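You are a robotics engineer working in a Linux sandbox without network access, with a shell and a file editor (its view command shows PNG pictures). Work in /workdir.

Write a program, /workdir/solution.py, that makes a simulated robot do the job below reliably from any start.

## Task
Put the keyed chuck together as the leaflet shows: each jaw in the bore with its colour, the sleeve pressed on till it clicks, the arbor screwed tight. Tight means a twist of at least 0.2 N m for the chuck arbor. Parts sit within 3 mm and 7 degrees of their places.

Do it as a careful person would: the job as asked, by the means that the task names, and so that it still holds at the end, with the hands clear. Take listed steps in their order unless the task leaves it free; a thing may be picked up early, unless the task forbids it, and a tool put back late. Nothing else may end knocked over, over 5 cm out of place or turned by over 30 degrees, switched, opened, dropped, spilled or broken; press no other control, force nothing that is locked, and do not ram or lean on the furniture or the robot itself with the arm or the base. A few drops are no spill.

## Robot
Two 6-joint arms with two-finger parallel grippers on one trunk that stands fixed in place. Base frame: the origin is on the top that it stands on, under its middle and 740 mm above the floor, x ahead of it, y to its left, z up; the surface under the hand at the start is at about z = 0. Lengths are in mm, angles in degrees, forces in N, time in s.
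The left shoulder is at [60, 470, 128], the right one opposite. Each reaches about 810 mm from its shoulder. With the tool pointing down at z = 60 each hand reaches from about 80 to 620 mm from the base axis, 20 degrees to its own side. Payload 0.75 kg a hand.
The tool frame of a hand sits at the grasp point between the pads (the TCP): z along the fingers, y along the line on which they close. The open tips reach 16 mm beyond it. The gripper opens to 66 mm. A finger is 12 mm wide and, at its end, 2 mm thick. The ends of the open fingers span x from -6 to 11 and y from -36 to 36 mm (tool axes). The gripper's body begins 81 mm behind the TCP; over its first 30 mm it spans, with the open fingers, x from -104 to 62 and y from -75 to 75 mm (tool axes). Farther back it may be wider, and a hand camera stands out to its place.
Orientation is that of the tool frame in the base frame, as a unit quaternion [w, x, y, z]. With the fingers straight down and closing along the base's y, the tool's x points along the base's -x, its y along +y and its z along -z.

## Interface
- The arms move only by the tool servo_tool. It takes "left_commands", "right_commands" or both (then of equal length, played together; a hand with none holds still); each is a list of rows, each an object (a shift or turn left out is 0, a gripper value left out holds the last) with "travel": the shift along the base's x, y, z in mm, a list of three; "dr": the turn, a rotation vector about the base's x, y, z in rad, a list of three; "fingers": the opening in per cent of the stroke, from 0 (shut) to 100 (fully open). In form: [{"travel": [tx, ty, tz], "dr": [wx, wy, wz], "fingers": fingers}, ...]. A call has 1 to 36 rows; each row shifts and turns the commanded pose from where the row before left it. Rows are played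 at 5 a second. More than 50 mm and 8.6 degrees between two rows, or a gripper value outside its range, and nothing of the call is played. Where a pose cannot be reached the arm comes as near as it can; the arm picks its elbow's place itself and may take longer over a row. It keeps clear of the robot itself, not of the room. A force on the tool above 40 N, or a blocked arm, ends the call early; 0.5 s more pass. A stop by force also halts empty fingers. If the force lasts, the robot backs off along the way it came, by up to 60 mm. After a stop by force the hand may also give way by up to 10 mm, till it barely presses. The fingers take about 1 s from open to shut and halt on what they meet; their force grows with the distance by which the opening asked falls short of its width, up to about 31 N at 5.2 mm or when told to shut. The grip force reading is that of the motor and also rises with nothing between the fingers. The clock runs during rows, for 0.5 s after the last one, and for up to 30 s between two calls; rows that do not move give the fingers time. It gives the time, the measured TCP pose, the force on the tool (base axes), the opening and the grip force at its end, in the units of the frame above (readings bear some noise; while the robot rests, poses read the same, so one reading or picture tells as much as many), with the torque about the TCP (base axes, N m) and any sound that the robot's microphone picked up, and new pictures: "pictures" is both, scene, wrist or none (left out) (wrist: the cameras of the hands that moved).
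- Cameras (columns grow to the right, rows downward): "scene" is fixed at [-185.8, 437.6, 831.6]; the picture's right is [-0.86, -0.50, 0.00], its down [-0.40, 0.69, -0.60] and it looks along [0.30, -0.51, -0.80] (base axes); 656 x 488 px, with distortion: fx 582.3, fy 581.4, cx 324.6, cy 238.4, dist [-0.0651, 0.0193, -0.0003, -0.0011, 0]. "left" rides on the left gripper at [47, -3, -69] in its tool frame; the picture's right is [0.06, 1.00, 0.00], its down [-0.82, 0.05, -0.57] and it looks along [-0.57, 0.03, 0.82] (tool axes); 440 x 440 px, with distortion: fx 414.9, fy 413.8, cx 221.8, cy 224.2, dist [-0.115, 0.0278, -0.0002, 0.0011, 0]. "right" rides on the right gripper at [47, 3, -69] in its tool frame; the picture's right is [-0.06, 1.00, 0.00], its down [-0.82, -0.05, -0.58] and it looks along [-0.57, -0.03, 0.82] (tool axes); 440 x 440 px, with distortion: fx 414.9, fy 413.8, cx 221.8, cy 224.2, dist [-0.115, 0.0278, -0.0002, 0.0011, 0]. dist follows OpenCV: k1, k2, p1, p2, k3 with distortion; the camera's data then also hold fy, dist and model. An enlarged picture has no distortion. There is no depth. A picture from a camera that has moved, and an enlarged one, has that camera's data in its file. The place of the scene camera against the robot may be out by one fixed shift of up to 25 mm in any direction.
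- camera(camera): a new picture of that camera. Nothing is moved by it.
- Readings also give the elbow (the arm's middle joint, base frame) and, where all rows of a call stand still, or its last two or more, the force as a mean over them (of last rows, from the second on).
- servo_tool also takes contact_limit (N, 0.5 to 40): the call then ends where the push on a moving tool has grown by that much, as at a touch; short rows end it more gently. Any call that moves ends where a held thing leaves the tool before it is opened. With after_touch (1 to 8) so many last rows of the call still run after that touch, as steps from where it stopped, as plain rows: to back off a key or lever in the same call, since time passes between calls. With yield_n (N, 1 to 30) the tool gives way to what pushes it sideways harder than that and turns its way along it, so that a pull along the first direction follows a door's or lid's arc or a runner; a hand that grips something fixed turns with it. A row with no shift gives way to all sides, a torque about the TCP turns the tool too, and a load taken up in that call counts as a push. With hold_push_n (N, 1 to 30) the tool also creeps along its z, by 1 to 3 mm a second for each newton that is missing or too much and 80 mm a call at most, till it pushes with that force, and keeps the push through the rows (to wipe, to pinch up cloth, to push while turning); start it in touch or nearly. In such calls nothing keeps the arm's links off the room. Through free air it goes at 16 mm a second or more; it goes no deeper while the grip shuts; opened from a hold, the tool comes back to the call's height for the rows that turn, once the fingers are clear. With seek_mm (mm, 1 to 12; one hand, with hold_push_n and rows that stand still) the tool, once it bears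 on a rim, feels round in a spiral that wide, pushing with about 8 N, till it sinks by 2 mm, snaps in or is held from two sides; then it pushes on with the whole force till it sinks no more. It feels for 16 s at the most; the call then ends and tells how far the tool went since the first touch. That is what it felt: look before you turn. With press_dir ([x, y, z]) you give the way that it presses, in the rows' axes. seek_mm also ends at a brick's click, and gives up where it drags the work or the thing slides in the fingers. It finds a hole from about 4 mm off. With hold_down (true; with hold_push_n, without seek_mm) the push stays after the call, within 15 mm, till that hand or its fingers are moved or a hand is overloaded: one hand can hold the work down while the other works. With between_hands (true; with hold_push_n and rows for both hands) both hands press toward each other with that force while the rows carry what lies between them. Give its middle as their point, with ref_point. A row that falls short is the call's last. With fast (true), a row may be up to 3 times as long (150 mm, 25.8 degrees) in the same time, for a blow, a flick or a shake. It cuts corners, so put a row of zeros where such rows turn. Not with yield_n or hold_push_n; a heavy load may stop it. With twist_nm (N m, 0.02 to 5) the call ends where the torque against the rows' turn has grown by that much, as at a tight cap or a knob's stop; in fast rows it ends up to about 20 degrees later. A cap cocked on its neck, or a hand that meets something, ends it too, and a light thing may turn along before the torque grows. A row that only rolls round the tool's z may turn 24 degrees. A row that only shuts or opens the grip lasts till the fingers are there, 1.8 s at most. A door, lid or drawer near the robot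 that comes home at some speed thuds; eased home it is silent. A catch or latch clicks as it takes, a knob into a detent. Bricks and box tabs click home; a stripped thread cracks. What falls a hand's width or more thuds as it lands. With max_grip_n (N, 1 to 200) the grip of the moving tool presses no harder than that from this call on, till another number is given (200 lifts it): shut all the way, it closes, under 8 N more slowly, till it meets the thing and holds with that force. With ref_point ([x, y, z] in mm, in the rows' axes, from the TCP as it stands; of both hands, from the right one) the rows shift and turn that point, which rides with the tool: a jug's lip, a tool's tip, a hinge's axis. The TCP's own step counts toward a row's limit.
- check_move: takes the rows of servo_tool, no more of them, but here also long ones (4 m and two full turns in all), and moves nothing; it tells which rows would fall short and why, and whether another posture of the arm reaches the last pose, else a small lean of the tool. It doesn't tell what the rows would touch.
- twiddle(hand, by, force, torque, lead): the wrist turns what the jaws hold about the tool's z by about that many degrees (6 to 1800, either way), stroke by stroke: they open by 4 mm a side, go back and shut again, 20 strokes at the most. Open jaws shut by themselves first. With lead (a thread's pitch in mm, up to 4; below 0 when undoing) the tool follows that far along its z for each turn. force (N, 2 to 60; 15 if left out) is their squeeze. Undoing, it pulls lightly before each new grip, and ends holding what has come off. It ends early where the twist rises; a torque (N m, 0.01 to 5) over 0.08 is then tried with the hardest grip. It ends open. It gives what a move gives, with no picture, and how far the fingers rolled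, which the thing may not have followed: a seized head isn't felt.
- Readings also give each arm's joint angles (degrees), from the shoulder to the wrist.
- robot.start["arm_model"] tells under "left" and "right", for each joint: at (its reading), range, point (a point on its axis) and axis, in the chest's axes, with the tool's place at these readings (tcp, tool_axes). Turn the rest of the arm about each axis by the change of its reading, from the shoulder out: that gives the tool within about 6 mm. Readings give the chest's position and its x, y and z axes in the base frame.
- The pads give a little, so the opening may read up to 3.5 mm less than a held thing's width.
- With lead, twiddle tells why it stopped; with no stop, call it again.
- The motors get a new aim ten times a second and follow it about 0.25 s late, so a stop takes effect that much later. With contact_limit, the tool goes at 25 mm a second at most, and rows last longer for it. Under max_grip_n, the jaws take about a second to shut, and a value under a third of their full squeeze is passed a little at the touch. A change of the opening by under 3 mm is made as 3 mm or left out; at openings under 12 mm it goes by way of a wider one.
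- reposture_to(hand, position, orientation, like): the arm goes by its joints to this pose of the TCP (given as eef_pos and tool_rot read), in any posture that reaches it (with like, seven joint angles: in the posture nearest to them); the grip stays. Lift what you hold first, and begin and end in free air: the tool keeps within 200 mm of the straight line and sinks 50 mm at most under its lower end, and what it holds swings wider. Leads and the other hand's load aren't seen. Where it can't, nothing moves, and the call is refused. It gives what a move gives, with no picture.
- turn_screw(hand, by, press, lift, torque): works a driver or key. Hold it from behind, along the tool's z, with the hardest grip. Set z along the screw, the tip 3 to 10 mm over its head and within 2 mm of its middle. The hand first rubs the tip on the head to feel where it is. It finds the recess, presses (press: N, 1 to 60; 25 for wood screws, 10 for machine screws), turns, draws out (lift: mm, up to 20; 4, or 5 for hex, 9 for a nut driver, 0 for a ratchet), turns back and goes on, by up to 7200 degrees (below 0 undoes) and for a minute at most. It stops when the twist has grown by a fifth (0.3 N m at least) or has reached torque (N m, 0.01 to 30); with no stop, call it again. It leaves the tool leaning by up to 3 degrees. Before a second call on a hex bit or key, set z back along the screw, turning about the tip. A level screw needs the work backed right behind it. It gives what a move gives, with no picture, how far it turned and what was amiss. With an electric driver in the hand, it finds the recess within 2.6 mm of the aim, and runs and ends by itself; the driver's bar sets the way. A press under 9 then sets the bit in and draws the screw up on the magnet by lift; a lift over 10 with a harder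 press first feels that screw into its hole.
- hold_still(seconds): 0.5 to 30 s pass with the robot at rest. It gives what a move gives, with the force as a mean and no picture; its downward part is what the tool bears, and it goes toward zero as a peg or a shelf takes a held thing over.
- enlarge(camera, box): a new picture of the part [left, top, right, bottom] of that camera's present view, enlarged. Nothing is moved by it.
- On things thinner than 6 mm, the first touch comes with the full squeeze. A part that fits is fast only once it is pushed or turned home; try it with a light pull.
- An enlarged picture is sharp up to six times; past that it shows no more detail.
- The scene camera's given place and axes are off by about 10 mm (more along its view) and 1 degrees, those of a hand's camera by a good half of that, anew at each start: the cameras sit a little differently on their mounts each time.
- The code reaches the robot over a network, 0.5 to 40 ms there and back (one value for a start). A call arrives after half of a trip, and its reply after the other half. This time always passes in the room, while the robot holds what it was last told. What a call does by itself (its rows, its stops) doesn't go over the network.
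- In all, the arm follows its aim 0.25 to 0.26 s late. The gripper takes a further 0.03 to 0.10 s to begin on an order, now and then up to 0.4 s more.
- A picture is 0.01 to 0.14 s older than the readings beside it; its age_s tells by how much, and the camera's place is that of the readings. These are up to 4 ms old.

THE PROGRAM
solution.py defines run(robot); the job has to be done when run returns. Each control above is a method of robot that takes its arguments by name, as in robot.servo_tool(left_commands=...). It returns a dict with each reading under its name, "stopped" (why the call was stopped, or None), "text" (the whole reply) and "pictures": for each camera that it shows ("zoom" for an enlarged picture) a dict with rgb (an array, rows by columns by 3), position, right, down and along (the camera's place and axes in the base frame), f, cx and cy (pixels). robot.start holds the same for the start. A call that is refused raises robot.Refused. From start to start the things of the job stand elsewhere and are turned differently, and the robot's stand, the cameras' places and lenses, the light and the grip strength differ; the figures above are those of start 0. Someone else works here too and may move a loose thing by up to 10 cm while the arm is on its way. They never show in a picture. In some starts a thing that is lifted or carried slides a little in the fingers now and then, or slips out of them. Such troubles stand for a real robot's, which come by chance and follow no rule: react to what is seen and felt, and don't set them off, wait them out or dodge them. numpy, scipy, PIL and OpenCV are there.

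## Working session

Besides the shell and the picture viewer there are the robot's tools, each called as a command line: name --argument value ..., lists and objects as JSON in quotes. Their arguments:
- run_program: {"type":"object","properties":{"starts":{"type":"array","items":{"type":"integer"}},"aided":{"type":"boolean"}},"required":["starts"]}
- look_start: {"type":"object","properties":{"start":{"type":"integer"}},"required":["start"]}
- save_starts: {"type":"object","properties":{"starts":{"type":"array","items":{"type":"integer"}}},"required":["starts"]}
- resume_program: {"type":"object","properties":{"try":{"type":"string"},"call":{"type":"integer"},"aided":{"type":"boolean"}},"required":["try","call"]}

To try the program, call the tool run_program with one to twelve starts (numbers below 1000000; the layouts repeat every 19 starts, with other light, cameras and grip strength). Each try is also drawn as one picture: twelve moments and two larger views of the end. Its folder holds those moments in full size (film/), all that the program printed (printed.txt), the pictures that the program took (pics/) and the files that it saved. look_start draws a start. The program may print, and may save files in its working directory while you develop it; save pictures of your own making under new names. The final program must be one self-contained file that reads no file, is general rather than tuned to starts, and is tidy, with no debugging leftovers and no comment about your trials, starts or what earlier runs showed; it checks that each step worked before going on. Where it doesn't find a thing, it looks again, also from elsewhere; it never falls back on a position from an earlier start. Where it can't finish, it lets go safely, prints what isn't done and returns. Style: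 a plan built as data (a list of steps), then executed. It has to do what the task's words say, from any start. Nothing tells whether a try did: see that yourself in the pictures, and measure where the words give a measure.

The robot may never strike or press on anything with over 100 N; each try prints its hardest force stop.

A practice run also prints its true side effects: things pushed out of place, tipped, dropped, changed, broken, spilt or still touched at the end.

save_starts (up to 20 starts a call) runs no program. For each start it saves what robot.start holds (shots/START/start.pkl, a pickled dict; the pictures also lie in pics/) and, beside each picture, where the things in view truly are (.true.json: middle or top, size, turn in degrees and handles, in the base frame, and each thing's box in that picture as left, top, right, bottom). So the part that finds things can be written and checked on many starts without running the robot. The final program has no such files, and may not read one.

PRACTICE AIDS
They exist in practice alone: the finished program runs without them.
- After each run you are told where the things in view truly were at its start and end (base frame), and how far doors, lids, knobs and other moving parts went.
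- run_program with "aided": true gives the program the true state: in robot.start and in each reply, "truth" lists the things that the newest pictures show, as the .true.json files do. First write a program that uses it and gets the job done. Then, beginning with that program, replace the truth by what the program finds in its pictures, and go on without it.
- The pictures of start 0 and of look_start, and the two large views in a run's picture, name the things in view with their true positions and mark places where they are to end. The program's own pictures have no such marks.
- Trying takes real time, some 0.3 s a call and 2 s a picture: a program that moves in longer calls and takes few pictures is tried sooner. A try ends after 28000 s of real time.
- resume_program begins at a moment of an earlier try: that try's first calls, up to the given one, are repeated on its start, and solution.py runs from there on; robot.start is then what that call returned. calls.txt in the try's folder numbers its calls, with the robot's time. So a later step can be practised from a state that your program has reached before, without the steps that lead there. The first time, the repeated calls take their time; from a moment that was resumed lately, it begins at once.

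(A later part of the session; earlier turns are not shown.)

```bash
cd /workdir; cat src/e_find.py src/f_hand.py src/g_world.py
```

```text
# ---------------------------------------------------------------- finding things in pictures


def quality(match):
    return match.share * (.55 + .45 * match.paint)


def find_fingers(pictures, mount, width):
    """The camera's pose in the frame of the grip, from pictures that all show the same empty fingers."""
    view = View({**pictures[0], 'rgb': np.max([picture['rgb'] for picture in pictures], 0)}, mount)
    fingers = fingers_shape(width)
    pose = view.slide(fingers, np.eye(4), 110, scales=np.arange(.7, 1.35, .012))
    match = fit([view], fingers, shift(pose[:3, 3]), (.7, 8), reaches=(8, 6, 4, 3, 2, 2), slop=(.001, .001))
    return inv(match.pose) @ mount, match.share


def find_body(view, covers=lambda pose: ()):
    """The chuck body, from any two of the coloured marks on its stand and collar."""
    marks = [(colour, apply(turn(Z, azimuth), radius * X), view.at_height(blob, z) - z * Z)
             for colour, azimuth in BORES.items() for radius, z in ((DOT_RADIUS, STAND_TOP), (22.4, COLLAR))
             for blob in view.blobs(colour, 15, 2500)]
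    guesses = []
    for (one, a, seen_a), (other, b, seen_b) in itertools.combinations(marks, 2):
        if one != other and abs(norm(seen_a - seen_b) / norm(a - b) - 1) < .17:
            middle = (seen_a + seen_b) / 2
            middle += (middle + 30 * Z - view.pose[:3, 3]) * (norm(a - b) / norm(seen_a - seen_b) - 1)
            pose = shift(middle) @ turn(Z, heading(seen_b - seen_a) - heading(b - a)) @ shift(-(a + b) / 2)
            guesses.append(fit([view], BODY, pose, (5, 12), covers(pose), (8, 5)))
    guesses = [fit([view], BODY, guess.pose, (5, 12), covers(guess.pose), (10, 7, 5, 3, 2, 2))
               for guess in sorted(guesses, key=quality)[-3:]]
    return max(guesses, key=quality, default=None)


def find_flat(views, shape, box, covers, yaws=range(0, 360, 3)):
    """A large thing that stands flat on the table."""
    poses = sum(Chart(views, box, 2 + shape.reach / 200).peaks(shape, [[turn(Z, yaw) for yaw in yaws[k::4]] for k in range(4)], 3, 3), [])
    return max((fit(views, shape, pose, ((1, 1, 3), 5), covers, slop=(.7, 3)) for pose in poses), key=quality)


def resting(shape, up, floor=0):
    """The pose in which the shape's own direction `up` points up and its lowest point is on the floor."""
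    pose = align(unit(np.array(up, float)), Z)
    return shift(0, 0, floor - apply(pose, shape.points)[:, 2].min()) @ pose


def leaning(tilt, azimuth=0):
    return apply(turn(Z, azimuth) @ turn(Y, tilt), Z)


def ways_to_lie(shape, rests, step):
    """All poses to be searched: each (up, floor) at each turn about the vertical."""
    return [[turn(Z, yaw) @ pose for yaw in range(0, 1 if shape.round and abs(pose[2, 2]) > .999 else 360, step)]
            for pose in (resting(shape, up, floor) for up, floor in rests)]


def find_part(chart, shape, groups, covers, merit, places, each, allowed=True):
    """Matches for a part at different places, the best first."""
    matches = []
    for guesses in chart.peaks(shape, groups, places, each, allowed):
        middle = apply(guesses[0], shape.middle)
        around = middle + lattice(*[(-14, 14)] * 2, [0])
        views = sorted(chart.views, key=lambda view: norm(view.pose[:3, 3] - middle) - 50 * view.shows(around, []).sum())[:4]
        rough = sorted((fit(views, shape, pose, (12, 5), covers, (5, 3)) for pose in guesses), key=merit, reverse=True)
        matches.append(max((fit(views, shape, match.pose, (12, 5), covers, (4, 3, 2, 2)) for match in rough[:1 + each // 3]), key=merit))
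    return sorted(matches, key=merit, reverse=True)


def lying(*tilts):
    return [(leaning(tilt), floor) for tilt in tilts for floor in (0, 9)]


RESTS = {
    'jaw': lying(0, 90) + [(leaning(tilt), 0) for tilt in (78, 102)],
    'half': lying(0, 180, 90, 270) + [(leaning(tilt, azimuth), 0) for tilt in (20, 38, 160) for azimuth in range(0, 360, 60)],
    'sleeve': lying(0, 90, 180) + [(leaning(16), 0)],
    'ring': lying(0) + [(Z, 17), (leaning(18), 0)],
    'arbor': lying(0, 30, 60, 79, 90, 104),
}


# ---------------------------------------------------------------- one arm with its gripper and camera

STROKE = 66
DOWN = frame(np.diag([-1., 1, -1]))


class Trouble(Exception):
    """Something did not go as planned; the step is taken up again from what is seen."""


def read_pose(reply, name):
    w, x, y, z = reply[name + '_tool_rot']
    return frame(Rotation.from_quat([x, y, z, w]).as_matrix(), reply[name + '_eef_pos'])


def camera_pose(picture):
    axes = np.array([picture['right'], picture['down'], picture['along']]).T
    return frame(Rotation.from_matrix(axes).as_matrix(), picture['position'])


class Hand:
    """Works in true poses of the grip, whose frame is tied to the fingertips as the camera sees them.

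    Each joint trails its command by the friction band; `slack` is how far it trails now.
    """
    SPRINGS = np.radians([80, 80, 80, 10, 10, 10])

    def __init__(self, robot, name):
        self.robot, self.name, self.side = robot, name, SIDES[name]
        mount = inv(read_pose(robot.start, name)) @ camera_pose(robot.start['pictures'][name])
        self.model, self.eye = ArmModel(self.side, mount), mount
        self.slack, self.held, self.hold, self.heard = np.zeros(6), None, None, ''
        self.read(robot.start)

    def read(self, reply):
        self.q = joints_for(self.side, read_pose(reply, self.name))
        self.width, self.reply = reply[self.name + '_width'], reply

    @property
    def pose(self):
        return self.pose_at(self.q)

    def pose_at(self, q):
        return self.model.camera(q) @ inv(self.eye)

    def joints(self, pose):
        return self.model.readings(pose @ self.eye, exact=pose.ndim == 2)

    def band(self, q):
        return np.array([.1, .55 + .042 * self.model.causes(q)[2, 1], .22, .1, .12, .1])

    def slopes(self, point):
        """Turn (rad) and shift of a point of the grip, per degree of each joint."""
        _, frames, axes = chain(self.side, self.q)
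        return twists(shift(apply(self.pose, point)), axes, frames[:, :3, 3])

    def send(self, commands, pause=0, fingers=None, **options):
        """Plays joint commands as rows; tells whether all of them were played."""
        rows, last = [], chain(self.side, self.q + self.slack)[0]
        for command in commands:
            pose = chain(self.side, command)[0]
            distance, degrees = gap(pose, last)
            count = 1 + int(max(distance / 49, degrees / 8.4))
            rows += count * [{'travel': ((pose - last)[:3, 3] / count).tolist(), 'dr': (rotvec(pose @ inv(last)) / count).tolist()}]
            last = pose
        rows += pause * [{'travel': [0, 0, 0]}]
        if fingers is not None:
            rows[:1] = [{**(rows[0] if rows else {}), 'fingers': float(np.clip(100 * fingers / STROKE, 0, 100))}]
        aim = commands[-1] if len(commands) else self.q + self.slack
        for first in range(0, len(rows), 36):
            self.read(self.robot.servo_tool(**{self.name + '_commands': rows[first:first + 36]}, pictures='none', **options))
            self.heard += self.reply['text'].lower()
            if self.reply['stopped'] or 'out of reach' in self.reply['text']:
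                self.slack = np.zeros(6)
                return False
        self.slack = aim - self.q
        return True

    def play(self, path, pace=35, touching=False, push=None, pause=2, **options):
        """Follows joint waypoints at `pace` mm a row, allowing for friction. Unless `touching`, the way is to be free.

        `push` is a (force, point of the grip) that builds up on the way.
        """
        steps, start = [self.q], self.q
        if joint_margin(np.array(path)).min() < min(-1.6, joint_margin(self.q) - .5):
            raise Trouble('a pose is out of reach')
        for goal in path:
            distance, degrees = gap(chain(self.side, steps[-1])[0], chain(self.side, goal)[0])
            count = 1 + int(max(distance, degrees * 5, np.abs(goal - steps[-1]).max() * 5) / pace)
            steps += list(np.linspace(steps[-1], goal, count + 1)[1:])
        band, slack, turned, commands = self.band(steps[-1]), self.slack, self.q, []
        load = 0 if push is None else np.degrees(self.slopes(push[1])[3:].T @ push[0]) / 1000 / self.SPRINGS
        for i, q in enumerate(steps[1:], 1):
            moving = np.abs(q - turned) > .04
            slack, turned = np.where(moving, np.sign(q - turned) * band, np.clip(slack, -band, band)), np.where(moving, q, turned)
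            commands.append(q + slack + load * i / (len(steps) - 1))
        whole = self.send(commands, pause, **options)
        if not touching:
            if not whole:
                raise Trouble('the %s arm was stopped: %s' % (self.name, self.reply['stopped'] or 'out of reach'))
            self.slack = np.where(np.abs(self.q - start) > 1, slack, np.clip(self.slack, -band, band))
        return whole

    def straight(self, *poses, step=8):
        """Joint waypoints along straight lines from here through the poses."""
        path, last = [], self.pose
        for pose in poses:
            count = 1 + int(max(gap(pose, last)) / step)
            path += [self.joints(blend(last, pose, k / count)) for k in range(1, count + 1)]
            last = pose
        return path

    def miss(self, pose, point):
        return apply(pose, point) - apply(self.pose, point)

    def settle(self, pose, point=(0, 0, 10), within=.6, tries=7, weights=(1, 1, 1)):
        """Nudges the joints till a point of the grip is where the pose puts it; returns how far off it stays."""
        scale = np.r_[np.degrees([.6] * 3), 2.5 * np.array(weights)]
        for left in range(tries, -1, -1):
            miss, twist = self.miss(pose, point), rotvec(pose @ inv(self.pose))
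            if not left or norm(miss * weights) < within * (1 if left > 2 else 1.4) and np.degrees(norm(twist)) < 1.2:
                return norm(miss * weights)
            slopes = scale[:, None] * self.slopes(point)
            step = np.linalg.solve(slopes.T @ slopes + np.diag([1, 4, 2, 1, 1, .1]), slopes.T @ (scale * np.r_[twist, miss]))
            self.play([self.q + step])

    def spread(self, width):
        self.send([], fingers=width, max_grip_n=200)

    def squeeze(self, force):
        self.send([], fingers=0, max_grip_n=force)

    def look(self):
        picture = self.robot.camera(camera=self.name)['pictures'][self.name]
        view = View(picture, None)
        view.hand, view.picture, view.width = self, picture, self.width
        view.q = joints_for(self.side, camera_pose(picture) @ inv(self.model.mount))
        view.load = self.held and (self.held.shape, self.hold)
        return self.place_view(view)

    def place_view(self, view):
        """Sets a view's pose and covers by what is now known of the arm."""
        view.grip = self.pose_at(view.q)
        view.pose, view.covers = view.grip @ self.eye, [(fingers_shape(view.width), view.grip)]
        return view


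# ---------------------------------------------------------------- the parts, their grasps and their ways into the chuck

Grasp = collections.namedtuple('Grasp', 'pose width cost final')


def grasps_at(sites, width, depths, final=True, extra=0):
    """Grasps about sites whose y is the line of closing, at all pitches, with the site at several spots on the pads."""
    return [Grasp(site @ turn(Y, pitch) @ DOWN @ shift(-x, 0, -depth), width,
                  extra + (abs(pitch + 8) / 30) ** 2 + abs(x) / 4 + (depth - depths[0]) / 2, final)
            for site in sites for pitch in np.arange(-172.5, 181, 7.5) for depth in depths for x in (0, -2.5, 2.5)]


class Part:
    """A loose part. `seats` are its places in the body's frame; `way` gives its offsets from a seat, far to near."""

    def __init__(self, name, kind, shape, grasps, seats, way, force=200, side='left'):
        self.name, self.kind, self.shape, self.grasps = name, kind, shape, grasps
        self.seats, self.way, self.force, self.side = seats, way, force, side
        self.pose, self.seat, self.on_body = None, None, None
        self.leads, self.last_y = [], 245 * SIDES[side]
        self.spins = np.array([turn(Z, spin) for spin in (range(0, 360, 10) if shape.round else [0])])

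    def middle(self):
        return apply(self.pose, self.shape.middle)


def make_parts():
    parts, caps = [], grasps_at([shift(0, 0, 49)], 9, (10, 13.5))
    caps = [grasp._replace(cost=grasp.cost + 3 * (angle(grasp.pose[:3, :3] @ (-.57, 0, .82), -Z) < 16)) for grasp in caps]
    for colour, azimuth in BORES.items():
        seat = turn(Z, azimuth) @ shift(BORE_RADIUS, 0, COLLAR) @ turn(Y, BORE_LEAN) @ shift(0, 0, -34)
        parts.append(Part(colour + ' jaw', 'jaw', jaw_shape(colour), caps, [seat],
                          [shift(6, 0, 48), shift(.3, 0, 36), shift(0, 0, 14)]))
    across = grasps_at([shift(2.5, 0, 6) @ turn(Z, flip) for flip in (0, 180)], 49, (12, 13.5))
    askew = grasps_at([shift(1.2, 0, 6) @ turn(Z, flip + skew) for flip in (0, 180) for skew in (-9, 9)], 49, (12.5,), extra=2)
    wall = grasps_at([turn(Z, at) @ shift(22.7, 0, 6) @ turn(Y, 7) @ turn(Z, flip) for at in range(-60, 61, 20) for flip in (-90, 90)],
                     3.8, (12.5,), final=False, extra=1)
    faces = grasps_at([turn(Z, at) @ shift(22.7, 0, 5) @ turn(X, flip) for at in (-65, 65) for flip in (-90, 90)], 10, (12,), final=False)
    for name in ('first nut half', 'second nut half'):
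        parts.append(Part(name, 'half', HALF, across + askew + wall + faces, [shift(0, 0, COLLAR) @ turn(Z, yaw) for yaw in (0, 180)],
                          [shift(17, 0, 25), shift(14, 0, 2.5), shift(.3, 0, 1.5)], force=12))
    parts.append(Part('sleeve', 'sleeve', SLEEVE, grasps_at([shift(0, 0, 29)], 55, (7,)), [shift(0, 0, SHOULDER - 39)],
                      [shift(0, 0, 48), shift(0, 0, 28), shift(0, 0, 0)], side='right'))
    parts.append(Part('back ring', 'ring', RING, grasps_at([shift(0, 0, 2.5)], 32, (13.5, 15)), [shift(0, 0, SHOULDER)],
                      [shift(0, 0, 16), shift(0, 0, 6.5), shift(0, 0, 2.5)], side='right'))
    parts.append(Part('arbor', 'arbor', ARBOR, grasps_at([shift(0, 0, 23)], 26, (9, 12)), [shift(0, 0, SPIGOT - 14)],
                      [shift(0, 0, 28), shift(0, 0, 16), shift(0, 0, 8)], side='right'))
    return parts


def column(profile):
    top = max(z for _, z in profile)
    return Shape([], [], [Lathe([(0, 0), *profile, (0, top)])], (0, 0, top / 2), np.hypot(profile[0][0], top / 2))


class World:
    """What is known to stand on the table."""

    def __init__(self):
        self.parts, self.body = make_parts(), None
        post, base = column([(52, 0), (52, 42), (36, 42), (36, 120), (12, 330)]), column([(104, 0), (104, 18), (66, 18), (66, 170)])
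        self.fixed = {'post': (post, np.eye(4)), 'left base': (base, shift(60, 470, 0)), 'right base': (base, shift(60, -470, 0))}

    def move_body(self, pose):
        self.body = pose
        for part in self.parts:
            if part.on_body is not None:
                part.pose = pose @ part.on_body

    def things(self, *skip):
        body = [(BODY, self.body)] if self.body is not None and BODY not in skip else []
        return [*self.fixed.values(), *body, *((p.shape, p.pose) for p in self.parts if p.pose is not None and p not in skip)]

    def clearance(self, points, *skip, far=25):
        """Each point's distance from the table and from the things on it, up to `far`."""
        flat = points.reshape(-1, 3)
        clear = np.minimum(flat[:, 2], far)
        for shape, pose in self.things(*skip):
            offset = flat - apply(pose, shape.middle)
            near = np.flatnonzero(np.einsum('ij,ij->i', offset, offset) < (shape.reach + far) ** 2)
            if len(near):
                clear[near] = np.minimum(clear[near], shape.distance(apply(inv(pose), flat[near])))
        return clear.reshape(points.shape[:-1])

    def room(self, poses, points, *skip):
        """The least clearance of the points when carried to each of a stack of poses."""
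        least = [self.clearance(points @ np.swapaxes(some[:, :3, :3], 1, 2) + some[:, None, :3, 3], *skip).min(1)
                 for some in np.array_split(poses, 1 + len(poses) // 400) if len(some)]
        return np.concatenate([np.zeros(0), *least])

    def hand_room(self, poses, width, *skip):
        """Clearance of a hand at each pose; its bulk is kept farther off than its fingers."""
        fingers, bulk = hand_points(round(width))
        return np.minimum(self.room(poses, fingers, *skip), self.room(poses, bulk, *skip) - 3)

    def merit(self, part, match):
        """The quality of a match, less for a pose that floats above, or sinks into, whatever could bear it."""
        points = apply(match.pose, part.shape.points)
        clear = self.clearance(points, part)
        if part.kind in ('jaw', 'arbor') and match.pose[2, 2] > .7:
            clear = np.where(part.shape.points[:, 2] < 24, np.maximum(clear, 0), clear)
        return quality(match) * (1 - .5 * ramp(abs(clear.min()), 2.5, 8))


# ---------------------------------------------------------------- planning

NEVER = 1e6


def pose_costs(world, hand, poses, widths, *skip, need=.8):
    """What it costs to have the hand at each pose with its fingers at each of the widths."""
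    margin = joint_margin(hand.joints(poses))
    cost = np.where((margin > .5) & (poses[:, 2, 2] < -.3), 3 * ramp(margin, 5, 0), NEVER)
    for width in widths:
        live = np.flatnonzero(cost < NEVER)
        room = world.hand_room(poses[live], width, *skip)
        cost[live] += np.where(room > need, 4 * ramp(room, 4, 0) ** 2 + ramp(room, 12, 0), NEVER)
    return cost / len(widths)


def opening(width):
    return min(width + 13, STROKE)


def upright_frame(part, pose):
    """The same pose of a round part, spun so that its own y lies level."""
    if not part.shape.round or abs(pose[2, 2]) > .9999:
        return pose
    return pose @ turn(Z, heading(pose[2, :2]))


def reach_costs(world, hand, part, pose, grasps):
    """For each grasp, the cost of taking or leaving the part lying in this pose, and the best pose of the grip."""
    spun = upright_frame(part, pose) @ part.spins
    grips = (spun[None] @ np.array([grasp.pose for grasp in grasps])[:, None]).reshape(-1, 4, 4)
    widths, cost = np.repeat([grasp.width for grasp in grasps], len(spun)), np.full(len(grips), NEVER)
    level = np.abs(grips[:, 2, 1]) < np.sin(np.radians(8 if part.shape.round and abs(pose[2, 2]) < .5 else 48))
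    for width in set(widths):
        live = np.flatnonzero((widths == width) & level & (grips[:, 2, 2] < -.5))
        cost[live] = pose_costs(world, hand, grips[live], (opening(width), width), part)
        live = live[cost[live] < NEVER / 9]
        cost[live] += pose_costs(world, hand, grips[live] @ shift(0, 0, -30), (opening(width),), part) / 2
    cost = (cost + 3 * (1 + grips[:, 2, 2])).reshape(len(grasps), -1)
    return cost.min(1), grips.reshape(len(grasps), -1, 4, 4)[np.arange(len(grasps)), cost.argmin(1)]


def free_seats(world, part):
    return [seat for seat in part.seats if not any(other.seat is not None and other is not part and other.kind == part.kind
                                                   and np.allclose(other.seat, seat) for other in world.parts)]


def seat_costs(world, hand, part, grasps):
    """For each grasp, the cost of bringing the part into the chuck, with the best seat and spin."""
    options = [(seat, spin) for seat in free_seats(world, part) for spin in part.spins]
    holds = np.array([grasp.pose for grasp in grasps])[:, None]
    cost = np.repeat([0 if grasp.final else NEVER for grasp in grasps], len(options)).astype(float)
    width = next((grasp.width for grasp in grasps if grasp.final), 0)
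    twin = [other for other in world.parts if other.kind == part.kind == 'half']
    for offset, back, extra in ((part.way[-1], 0, 7), (part.way[-1], 25, 7), (part.way[0], 0, 0)):
        poses = (np.array([world.body @ seat @ offset @ spin for seat, spin in options])[None] @ holds).reshape(-1, 4, 4)
        live = np.flatnonzero(cost < NEVER / 9)
        cost[live] += pose_costs(world, hand, poses[live] @ shift(0, 0, -back), (width + extra,), part, *twin, need=.2) / 2
    cost += 3 * (1 + poses[:, 2, 2]) + np.abs(hand.joints(poses)[:, 5]) / 150
    cost = cost.reshape(len(grasps), -1)
    return cost.min(1), [options[k] for k in cost.argmin(1)]


def route(world, hand, goal, width=None):
    """Joint waypoints to a pose, lifted at both ends as far as it takes to pass clear of everything."""
    width, start = max(hand.width, width or 0), hand.pose

    def room(path):
        poses = np.array([hand.pose_at(q) for q in path])
        least = world.hand_room(poses, width, hand.held)
        return least if hand.held is None else np.minimum(least, world.room(poses @ hand.hold, hand.held.shape.points, hand.held))

    for lift in (0, 15, 30, 50, 75, 105, 140):
        floor = min(start[2, 3], goal[2, 3]) + lift
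        corners = [hand.q, *(hand.joints(shift(0, 0, max(floor - pose[2, 3], lift / 3)) @ pose) for pose in (start, goal) if lift),
                   hand.joints(goal)]
        if joint_margin(np.array(corners[1:])).min() < -1.2:
            continue
        path = np.vstack([np.linspace(a, b, 2 + int(np.abs(a - b).max() / 2)) for a, b in zip(corners, corners[1:])])
        clear, gone = room(path), np.r_[0, np.cumsum(np.abs(np.diff(path, axis=0)).max(1))]
        if (clear >= np.minimum(12, np.minimum(clear[0] - 1 + gone / 2, clear[-1] - 1 + (gone[-1] - gone) / 2))).all():
            return corners[1:]
    raise Trouble('no free way for the %s arm' % hand.name)


def viewpoint(world, hand, target, distance, tilt, unlike=(), skip=()):
    """A free pose of the grip that shows the target from about this tilt, and from another side than `unlike`."""
    cameras = np.array([shift(target) @ turn(Z, azimuth) @ turn(Y, lean) @ turn(Z, roll - azimuth - 90) @ DOWN @ shift(0, 0, -distance)
                        for lean in (0, 12, 24, 36, 48) for azimuth in range(0, 360 if lean else 1, 30) for roll in range(0, 360, 30)])
    poses = cameras @ inv(hand.eye)
    q = hand.joints(poses)
    cost = (np.abs(np.degrees(np.arccos(np.clip(-cameras[:, 2, 2], -1, 1))) - tilt) / 8 + np.abs(q - hand.q).max(1) / 45
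            + 2 * (1 + poses[:, 2, 2]) + NEVER * (joint_margin(q) < 2) + 2 * ramp(q[:, 2], 70, 40))
    for view in unlike:
        cost += 8 * ramp(norm(cameras[:, :3, 2] - unit(target - view.pose[:3, 3]), axis=1), .6, 0)
    around = target + lattice(*[(-8, 8)] * 2, [4])
    for k in np.argsort(cost)[:60]:
        clear = world.hand_room(poses[k:k + 1], hand.width, hand.held)[0]
        if hand.held is not None:
            clear = min(clear, world.room(poses[k:k + 1] @ hand.hold, hand.held.shape.points, hand.held)[0])
        hidden = sum(shape.hides(apply(inv(pose), around), apply(inv(pose), cameras[k, :3, 3])).sum() for shape, pose in world.things(*skip))
        cost[k] += hidden - 100 + 2 * ramp(clear, 22, 14) if clear > 14 else NEVER
    if cost.min() > 0:
        raise Trouble('no place from which the %s hand can look' % hand.name)
    return poses[cost.argmin()]
```

```bash
cd /workdir; cat src/h_job.py; cat devrun.py; cat o show.py ed.py tools.py
```

```text
# ---------------------------------------------------------------- the job


def overhead(x, y, z, lean=35):
    """A pose of the grip; with this lean, the camera looks straight down."""
    return shift(x, y, z) @ turn(Y, lean) @ DOWN


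class Job:
    def __init__(self, robot):
        self.hands = {name: Hand(robot, name) for name in SIDES}
        self.calibration = Calibration({name: hand.model for name, hand in self.hands.items()})
        self.world, self.place, self.boards, self.overview = World(), None, {}, {}

    # ------------------------------------------------------------ getting about

    def go(self, hand, pose, width=None):
        for other in self.hands.values():
            if other is not hand and other.side * other.pose[1, 3] < 370:
                self.park(other)
        hand.play(route(self.world, hand, pose, width))

    def park(self, hand):
        hand.play(route(self.world, hand, overhead(210, 410 * hand.side, 260, 10)), pace=45)

    def look_at(self, hand, target, distance, tilt, unlike=(), skip=()):
        self.go(hand, viewpoint(self.world, hand, target, distance, tilt, unlike, skip))
        return hand.look()

    # ------------------------------------------------------------ finding things

    def survey(self):
        """Finds the fingers, the body, the boards and the leaflet, and learns the arms' errors."""
        for hand in self.hands.values():
            hand.play(hand.straight(shift(220, hand.pose[1, 3], 280) @ DOWN, overhead(210, 410 * hand.side, 260, 10), step=40), pace=45)
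        for hand in self.hands.values():
            spots = ((110, 320), (195, 300), (195, 170), (100, 170), (190, 20))
            views = self.overview[hand.name] = self.sweep(hand, [(x, y * hand.side) for x, y in spots], 265)
            hand.eye, share = find_fingers([view.picture for view in views], hand.model.mount, hand.width)
            if share < .5:
                raise Trouble('the %s fingers were not made out' % hand.name)
            self.measure(hand)
            self.find_board(hand)
        for hand in self.hands.values():
            self.see_body(self.look_at(hand, apply(self.world.body, 55 * Z), 200, 24, (), [BODY]))
        self.find_leaflet()

    def sweep(self, hand, spots, height):
        """Pictures from above those of the spots that the hand can get to."""
        views = []
        for x, y in spots:
            poses = np.array([overhead(x + aside, y, height + rise, lean)
                              for rise in (0, 35) for aside in (0, -25, 25, -50, 50) for lean in (35, 26, 16)])
            free = (joint_margin(hand.joints(poses)) > 1) & (self.world.hand_room(poses, hand.width) > 20)
            with contextlib.suppress(Trouble):
                if free.any():
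                    self.go(hand, poses[free.argmax()])
                    views.append(hand.look())
        return views

    def measure(self, hand):
        """Learns an arm's errors from several looks at the body."""
        self.place, views = None, []
        if not any(self.see_body(view) is not None for view in self.overviews(hand.name)[::-1]):
            raise Trouble('the chuck body was not found')
        self.find_leaflet()
        for tilt in (24, 36, 24, 36):
            views.append(self.look_at(hand, apply(self.world.body, 55 * Z), 215, tilt, views, [BODY]))
            self.see_body(views[-1])

    def overviews(self, *names):
        return [self.hands[name].place_view(view) for name in names for view in self.overview[name]]

    def find_leaflet(self):
        views = [view for view in self.overviews(*self.overview) if view.pose[0, 3] > 150]
        match = find_flat(views, LEAFLET, (200, 420, -220, 220), [], range(-130, -49, 2))
        self.world.fixed['leaflet'] = LEAFLET, match.pose

    def find_board(self, hand):
        """Finds the board on a hand's side, which serves as a further landmark."""
        shape, calibration = JAW_BOARD if hand.side > 0 else SLEEVE_BOARD, self.calibration
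        board = find_flat(self.overviews(hand.name), shape, (0, 280, *sorted(hand.side * np.array([80, 360]))), [(BODY, self.world.body)])
        if board.share < .45:
            raise Trouble('the board on the %s was not found' % hand.name)
        place = calibration.new_place(board.pose)
        self.boards[hand.name + ' board'] = shape, place
        for view in self.overview[hand.name][:4]:
            hand.place_view(view)
            match = fit([view], shape, view.slide(shape, calibration.pose(place), 20, scales=np.arange(.96, 1.041, .01)), (1.5, 5))
            if match.share > .55:
                calibration.add(calibration.sighting(view, match, place))
        self.update()

    def update(self):
        self.world.move_body(self.calibration.pose(self.place))
        self.world.fixed.update({name: (shape, self.calibration.pose(place)) for name, (shape, place) in self.boards.items()})

    def see_body(self, view):
        """The body's pose as a view shows it, or None. What is seen also improves the arm's model."""
        world, calibration, hand = self.world, self.calibration, view.hand

        def covers(pose):
            fitted = [(part.shape, pose @ part.on_body) for part in world.parts if part.on_body is not None]
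            return fitted + ([(hand.held.shape, view.grip @ hand.hold)] if hand.held else [])

        match = None
        if self.place is not None:
            guess = view.slide(BODY, world.body, 14, covers(world.body))
            match = fit([view], BODY, world.body, (1.5, 4), covers(guess), guess=guess)
        if match is None or match.share < .55:
            match = max(filter(None, (match, find_body(view, covers))), key=quality, default=None)
        if match is None or match.share < .45 or angle(match.pose[:3, 2], Z) > 12:
            return None
        if self.place is None or calibration.surprise(calibration.sighting(view, match, self.place)) > 9:
            self.place = calibration.new_place(match.pose)
        calibration.add(calibration.sighting(view, match, self.place))
        self.update()
        hand.place_view(view)
        return fit([view], BODY, world.body, (.15, (.7, .7, .4)), covers(world.body), (4, 3, 2), slop=(.01, .05)).pose

    def scan(self, hand, middle, parts):
        """Looks for parts on the stretch of the table about y = middle. Those made out clearly are placed first."""
        world = self.world
        views = self.sweep(hand, [(x, middle + hand.side * y) for x, y in ((205, 95), (85, 95), (85, 0), (205, 0), (205, -95), (85, -95))], 170)
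        chart = Chart(views, (-70, 330, middle - 205, middle + 205), 1.7, [*world.fixed.values(), (BODY, world.body)])
        for other in world.parts:
            if other.pose is not None:
                chart.forget(apply(other.pose, other.shape.points))
        for least in (.52, .3):
            for part in parts:
                if part.pose is None:
                    matches = find_part(chart, part.shape, ways_to_lie(part.shape, RESTS[part.kind], 15), world.things(),
                                        functools.partial(world.merit, part), 4, 7)
                    part.leads = [match.pose for match in matches if world.merit(part, match) > least]
                    if part.leads:
                        part.pose = part.leads.pop(0)
                        chart.forget(apply(part.pose, part.shape.points))

    def find_parts(self):
        for hand in self.hands.values():
            self.scan(hand, 245 * hand.side, [part for part in self.world.parts if part.side == hand.name])

    def nearer_hand(self, part, y):
        return self.hands[part.side if abs(y) < 110 else 'left' if y > 0 else 'right']

    def locate(self, part):
        """Makes sure of a part's pose; where it is not as expected, the table is searched."""
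        stretches = sorted((245, 0, -245), key=lambda y: abs(y - part.last_y))
        for middle in (None, *stretches):
            if middle is not None:
                self.scan(self.nearer_hand(part, middle), middle, [part])
            while part.pose is not None:
                if self.examine(self.nearer_hand(part, part.middle()[1]), part):
                    part.last_y, part.leads = part.middle()[1], []
                    return
                part.pose = part.leads.pop(0) if part.leads else None
        raise Trouble('the %s was not found' % part.name)

    def examine(self, hand, part):
        """Takes two close looks at where a part is thought to be; tells whether it is there."""
        world, middle, views = self.world, part.middle(), []
        for tilt in (12, 36):
            views.append(self.look_at(hand, middle, 165, tilt, views, [part.shape]))
        covers, merit = world.things(part), functools.partial(world.merit, part)
        chart = Chart(views, (middle[0] - 55, middle[0] + 55, middle[1] - 55, middle[1] + 55), 1)
        near = norm(chart.grid - middle[:2], axis=2) < 22
        matches = find_part(chart, part.shape, [[part.pose]], covers, merit, 1, 1, near)
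        if part.kind == 'half' or max(map(merit, matches), default=0) < .6:
            matches += find_part(chart, part.shape, ways_to_lie(part.shape, RESTS[part.kind], 12), covers, merit, 2, 10, near)
        matches = [match for match in matches if merit(match) > .42]
        if matches:
            part.pose = max(matches, key=merit).pose
        return bool(matches)

    # ------------------------------------------------------------ taking a part

    def pick(self, hand, part, later):
        """Takes a part by the grasp that is best now and `later`, and lifts it."""
        for _ in range(3):
            cost, grips = reach_costs(self.world, hand, part, part.pose, part.grasps)
            best = (cost + later).argmin()
            if (cost + later)[best] >= NEVER / 9:
                raise Trouble('the %s cannot be reached' % part.name)
            grasp, grip = part.grasps[best], grips[best]
            self.go(hand, grip @ shift(0, 0, -30), opening(grasp.width))
            hand.spread(opening(grasp.width))
            view, covers = hand.look(), self.world.things(part)
            match = fit([view], part.shape, part.pose, (1.5, 1.5), covers, (6, 4, 3, 2), slop=(.01, .05),
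                        guess=view.slide(part.shape, part.pose, 16, covers))
            if quality(match) < .35:
                part.pose = None
                raise Trouble('the %s is no longer there' % part.name)
            grip, moved, part.pose = match.pose @ inv(part.pose) @ grip, norm(apply(match.pose, part.shape.middle) - part.middle()), match.pose
            if moved < 3 and joint_margin(hand.joints(grip)) > -1:
                break
        hand.play(hand.straight(grip @ shift(0, 0, -14)), pace=12)
        hand.settle(grip @ shift(0, 0, -14), within=1, weights=(1, 1, .5))
        hand.play(hand.straight(grip), pace=6)
        hand.settle(grip, within=.8)
        hand.squeeze(part.force)
        if not grasp.width - 5 < hand.width < grasp.width + 2:
            hand.spread(opening(grasp.width))
            raise Trouble('the fingers did not close properly on the %s' % part.name)
        miss = inv(hand.pose) @ grip @ shift(0, 0, 10)
        hand.held, hand.grasp, hand.hold = part, grasp, shift(miss[0, 3], 0, miss[2, 3] - 10) @ inv(grip) @ part.pose
        rise = part.pose[:3, 2] * 34 if part.kind in ('jaw', 'arbor') and part.pose[2, 2] > .95 else 22 * Z
        part.pose = part.on_body = part.seat = None
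        hand.play(hand.straight(shift(rise) @ hand.pose), pace=8)
        self.see_hold(hand, hand.look())

    def see_hold(self, hand, view):
        """Finds how the part lies between the fingers."""
        part, grip = hand.held, view.grip
        if hand.width < hand.grasp.width - 5 or hand.width < .8:
            hand.held = None
            raise Trouble('the %s slipped out of the fingers' % part.name)
        match = fit([view], part.shape, grip @ hand.hold, ((1.5, 4, 1.5), (1.5, 1, 1)), (), (8, 5, 3, 2), grip[:3, :3], (.01, .05))
        if quality(match) > .3:
            hand.hold = inv(grip) @ match.pose

    # ------------------------------------------------------------ bringing it to the chuck

    def present(self, hand, part):
        """Brings the held part to the chuck, near its seat; returns the seat's pose as last seen."""
        world = self.world
        cost, [(seat, spin)] = seat_costs(world, hand, part, [hand.grasp._replace(pose=inv(hand.hold))])
        if cost[0] >= NEVER / 9:
            raise Trouble('the %s cannot be fitted as it is held' % part.name)
        lowest = apply(seat @ part.way[0], part.shape.points)[:, 2].min()
        for offset, lift in ((part.way[0], max(SPIGOT + 14 - lowest, 8)), (part.way[0], 0), (part.way[1], 0)):
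            for _ in range(3):
                goal = shift(lift * Z) @ world.body @ seat @ offset @ spin @ inv(hand.hold)
                if lift:
                    self.go(hand, goal)
                else:
                    goal = body @ inv(world.body) @ goal
                    hand.play(hand.straight(goal), pace=8)
                    hand.settle(goal, hand.hold[:3, 3], 1)
                view, before = hand.look(), world.body
                self.see_hold(hand, view)
                body = self.see_body(view)
                if body is None or gap(body, before)[0] > 4 and not lift:
                    raise Trouble('the chuck body is not where it was')
                if gap(body, before)[0] < 4:
                    break
        part.seat = seat
        return body @ seat, spin

    def lower(self, hand, part):
        """Brings the held part onto its seat."""
        seat, spin = self.present(hand, part)
        near, home = (seat @ offset @ spin @ inv(hand.hold) for offset in part.way[1:])
        hand.settle(near, hand.hold[:3, 3], .5)
        hand.play(hand.straight(home, step=3), pace=3, touching=True)
        return home

    def let_go(self, hand, pose):
        part = hand.held
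        hand.spread(min(hand.grasp.width + 7, STROKE))
        hand.held, part.pose = None, pose
        self.withdraw(hand)

    def withdraw(self, hand):
        hand.play(hand.straight(hand.pose @ shift(0, 0, -32)), pace=10)
"dev wrapper: tracing, overlays, checkpoints"
import sys,os,time,pickle,traceback,re
sys.path.insert(0,'/workdir')
import lib
from tools import *
T0=time.time()
class S: f=None;calls=0;nv=0;robot=None;truth=None;clock=0;job=None;cpu=0
def log(*a):
    print(f'[{S.calls} {S.clock:.0f}s]',*[f'{x:.2f}' if isinstance(x,float) else x for x in a],file=S.f,flush=True)
class Tap:
    def __init__(s,robot): s.r=robot;s.start=robot.start;s.Refused=robot.Refused
    def __getattr__(s,k):
        f=getattr(s.r,k)
        def g(**kw):
            r=f(**kw);S.calls+=1;S.clock=r.get('clock',S.clock)
            if r.get('truth'): S.truth=r['truth']
            if k not in('camera','enlarge'):
                x=[l[:260] for l in r['text'].split('\n') if not re.match('(left_|right_|chest|clock|right joints|left joints)',l)]
                if x or r['stopped']: log('  !!',r['stopped'] or '',*x)
            return r
        return g
def tr(name,truth=None): return [t for t in (truth or S.truth or []) if name in t['name']]
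def pp(p): return f'{p[:3,3].round(1)} t{angle(p[:3,2],Z):.0f}@{heading(p[:3,2]):.0f} x{heading(p[:3,0]):.0f}' if p is not None else 'None'
def gp(p): return f'{p[:3,3].round(1)} lean{angle(p[:3,2],-Z):.0f}@{heading(-p[:3,2]):.0f} y{heading(p[:3,1]):.0f}'
def wrapm(cls,name,after=None,before=None):
    f=getattr(cls,name)
    def g(*a,**k):
        if before: before(*a,**k)
        r=f(*a,**k)
        if after: after(r,*a,**k)
        return r
    setattr(cls,name,g)
def nm(shape):
    for n in('BODY','HALF','SLEEVE','RING','ARBOR','LEAFLET','JAW_BOARD','SLEEVE_BOARD'):
        v=getattr(lib,n)
        if v.reach==shape.reach and len(v.curves)==len(shape.curves): return n
    return 'JAW' if shape.skin else 'FING'
def keep(view,*a,**k):
    log(f'   creep {np.abs(view.q-view.hand.q).max():.2f}') if np.abs(view.q-view.hand.q).max()>.07 else 0
    S.nv+=1;view.n=S.nv;view.call=S.calls
    pickle.dump(dict(pic=view.picture,q=view.q,hand=view.hand.name,width=view.width,pose=view.pose,grip=view.grip,truth=S.truth,call=S.calls),open(f'v{S.nv:03d}.pkl','wb'))
FITS=[];SENDS=[]
def fitted(m,views,shape,pose,*a,**k):
    who=sys._getframe(2).f_code.co_name
    if who.startswith('find') or who[0]=='<' : return
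    note(m,views,shape,pose,who)
def note(m,views,shape,pose,who):
    d=apply(m.pose,shape.middle)-apply(pose,shape.middle)
    log(f'   fit {who} {nm(shape)} v{[v.n for v in views]} sh{m.share:.2f} p{m.paint:.2f} n{m.count} d{d.round(1)} r{np.degrees(rotvec(m.pose@inv(pose))).round(1)}')
    for v in views: FITS.append((v.n,nm(shape),inv(v.pose)@m.pose,who))
    pickle.dump(FITS,open('fits.pkl','wb'))
def found(ms,chart,shape,poses,covers,merit,*a,**k):
    views=chart.views
    log('   found',nm(shape),*[f'{merit(m):.2f} {apply(m.pose,shape.middle).round()} t{angle(m.pose[:3,2],Z):.0f};' for m in ms[:3]])
    if ms:
        for v in views: FITS.append((v.n,nm(shape),inv(v.pose)@ms[0].pose,'find'))
        pickle.dump(FITS,open('fits.pkl','wb'))
def install():
    wrapm(lib.Hand,'look',keep);wrapm(lib,'fit',fitted);wrapm(lib,'find_part',found)
    wrapm(lib,'find_flat',lambda m,views,shape,*a:log('flat',nm(shape),m.share,pp(m.pose)))
    wrapm(lib,'find_fingers',lambda r,p,mount,w:log('fingers',r[1],step_of(r[0]@inv(mount))*[57,57,57,1,1,1]))
    wrapm(lib,'find_body',lambda m,v,*a:log('   find_body',v.n,m and f'{m.share:.2f} {pp(m.pose)}'))
    wrapm(lib.Calibration,'surprise',lambda r,*a:log('   surprise',r) if r>4 else 0)
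    wrapm(lib.Calibration,'new_place',lambda r,c,p:log('   new place',r,pp(p)))
    def b(h,pose,point=(0,0,10),*a,**k): S.m0=h.miss(pose,point);S.c0=S.calls
    wrapm(lib.Hand,'settle',lambda r,h,pose,point=(0,0,10),*a,**k:log('   settle',S.m0.round(1),'->',h.miss(pose,point).round(1),f'{gap(pose,h.pose)[1]:.1f}deg in',S.calls-S.c0),b)
    wrapm(lib.Hand,'squeeze',lambda r,h,f:log('   squeezed',h.width,h.reply[h.name+'_grip_force'],gp(h.pose),'q',h.q.round()))
    for n in [n for n in vars(lib.Job) if n[0]!='_' and n not in('go','park','look_at','overviews','see_body','see_hold','find_leaflet','update','withdraw','nearer_hand','sweep')]:
        wrapm(lib.Job,n,None,lambda j,*a,n=n,**k:log(n,*[getattr(x,'name','') for x in a],f'cpu{time.process_time():.0f}'))
    def sb(h,commands,*a,**k): S.q0=h.q.copy();S.u0=h.slack.copy()
    def sa(r,h,commands,*a,**k):
        if len(commands):
            SENDS.append(dict(h=h.name,q0=S.q0,u0=S.u0,cmd=np.array(commands),q=h.q.copy(),ok=r,who=sys._getframe(3).f_code.co_name,call=S.calls,F=h.reply[h.name+'_contact_force'],T=h.reply[h.name+'_ft_torque']));pickle.dump(SENDS,open('sends.pkl','wb'))
    wrapm(lib.Hand,'send',sa,sb)
    def T(self,*a): Exception.__init__(self,*a);log('TROUBLE',*a)
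    lib.Trouble.__init__=T
def begin(robot):
    S.f=open('out.txt','w');S.truth=S.truth0=robot.start.get('truth');install();S.robot=Tap(robot);return S.robot
class P(pickle.Pickler):
    def persistent_id(s,o):
        if o is S.robot: return 'robot'
        for n in('BODY','HALF','SLEEVE','RING','ARBOR','LEAFLET','JAW_BOARD','SLEEVE_BOARD'):
            if o is getattr(lib,n): return n
class U(pickle.Unpickler):
    def persistent_load(s,p): return S.robot if p=='robot' else getattr(lib,p)
def checkpoint(job,name):
    for vs in job.overview.values():
        for v in vs: v.__dict__.pop('facing',0);v.__dict__.pop('paints',0)
    P(open(f'ck_{name}.pkl','wb')).dump((job,S.calls,S.nv));log('CHECKPOINT',name)
def restore(path):
    job,S.calls,S.nv=U(open('/workdir/runs/'+path,'rb')).load()
    for old,new in zip(job.world.parts,lib.make_parts()):
        for k in('shape','grasps','seats','way','force','spins'): setattr(old,k,getattr(new,k))
        for k,v in vars(new).items(): old.__dict__.setdefault(k,v)
    for h in job.hands.values(): h.read(S.robot.start)
    return job
TN={'red jaw':'red chuck jaw','yellow jaw':'yellow chuck jaw','blue jaw':'blue chuck jaw','first nut half':'split nut half','second nut half':'split nut half','sleeve':'knurled sleeve','back ring':'back ring','arbor':'chuck arbor'}
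def seed(job,truth):
    "rough poses from the truth"
    for p in job.world.parts:
        t=tr(TN[p.name],truth)[-1 if 'second' in p.name else 0]
        b=tr('jaw board' if p.side=='left' else 'sleeve board',truth)[0];off=job.world.fixed[p.side+' board'][1][:2,3]-b['centre'][:2]
        R=turn(Z,t['yaw'])@turn(X,t['tilt'])
        p.pose=shift(np.r_[off,0]+t['centre'])@R@shift(-p.shape.middle)
def guard(f):
    def run(robot):
        try: f(begin(robot))
        except Exception: log(traceback.format_exc());print(traceback.format_exc()[-600:])
        log('end real',time.time()-T0,'cpu',time.process_time())
    return run
#!/bin/bash
# o [run prefix] : log without routine body fits
d=$(ls -d runs/${1:-*}* | tail -1); echo $d; grep -v 'fit see_body.*sh0.[5-9]\|fit find_board' $d/out.txt | cut -c1-${W:-220}
"show.py run n n n : views with the fits laid over; suffix z = zoom on fit, r = raw"
from tools import *
import lib,glob
run='/workdir/runs/'+sys.argv[1] if os.path.exists('/workdir/runs/'+sys.argv[1]) else glob.glob('/workdir/runs/'+sys.argv[1]+'*')[0]
F=load(run+'/fits.pkl') if os.path.exists(run+'/fits.pkl') else [];ims=[]
for a in sys.argv[2:]:
    n=int(a.rstrip('zr'));d=load(f'{run}/v{n:03d}.pkl');v=View(d['pic'],d['pose']);v.covers=[(fingers_shape(d['width']),d['grip'])]
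    it={}
    for k,s,p,w in F:
        if k==n: it[s if s not in('JAW','HALF') else s+w+str((p[:3,3]/8).round())]=(jaw_shape('red') if s=='JAW' else getattr(lib,s),v.pose@p)
    it=list(it.values());sc=2.5 if 'z' in a else 1
    im=overlay(v,[] if 'r' in a else it,sc)
    if 'z' in a:
        small=sorted(it,key=lambda x:x[0].reach)
        u=v.project(apply(small[0][1],small[0][0].middle)) if it else np.array([220,220]);u=np.int32(np.clip(u*sc-220,0,440*sc-440));im=im[u[1]:u[1]+440,u[0]:u[0]+440].copy()
    ims.append(label(im,a))
sheet(ims,min(len(ims),3))
def sub(f,a,b,n=1):
    f=f if '/' in f or not f[1]=='_' else '/workdir/src/'+f
    s=open(f).read();assert s.count(a)>=1,(f,'missing',a[:80]);assert n==0 or s.count(a)==n,(f,s.count(a),a[:80]);open(f,'w').write(s.replace(a,b))
def between(f,a,b,new):
    f=f if '/' in f or not f[1]=='_' else '/workdir/src/'+f
    s=open(f).read();i=s.index(a);j=s.index(b,i+1) if b else len(s);open(f,'w').write(s[:i]+new+s[j:])
import pickle,glob,time,os,sys
from lib import *
np.set_printoptions(suppress=True,precision=2,linewidth=200)
def Rq(q): return Rotation.from_quat([q[1],q[2],q[3],q[0]]).as_matrix()
def campose(p): return frame(np.array([p['right'],p['down'],p['along']]).T,p['position'])
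def load(f): return pickle.load(open(f,'rb'))
def overlay(view,items,sc=1.,im=None):
    im=cv2.resize(view.rgb,None,fx=sc,fy=sc,interpolation=cv2.INTER_CUBIC) if im is None else im
    for i,(shape,pose) in enumerate(items):
        e=view.outline(shape,pose,[x for x in items if x[1] is not pose])
        for u in (view.project(apply(pose,e[:,:3]))+.5)*sc-.5: cv2.circle(im,tuple(np.int32(u*16)),12,[(0,255,0),(255,0,255),(0,255,255),(255,0,0)][i%4],-1,cv2.LINE_AA,4)
    return im
def label(im,t):
    cv2.putText(im,t,(3,14),0,.45,(0,0,0),3);cv2.putText(im,t,(3,14),0,.45,(255,255,255),1);return im
def sheet(ims,cols,fn='/workdir/tmp/a.png'):
    h=max(i.shape[0] for i in ims);w=max(i.shape[1] for i in ims)
    W=np.zeros((h*((len(ims)+cols-1)//cols),w*cols,3),np.uint8)
    for i,m in enumerate(ims): W[i//cols*h:,i%cols*w:][:m.shape[0],:m.shape[1]]=m
    cv2.imwrite(fn,W[...,::-1])
```

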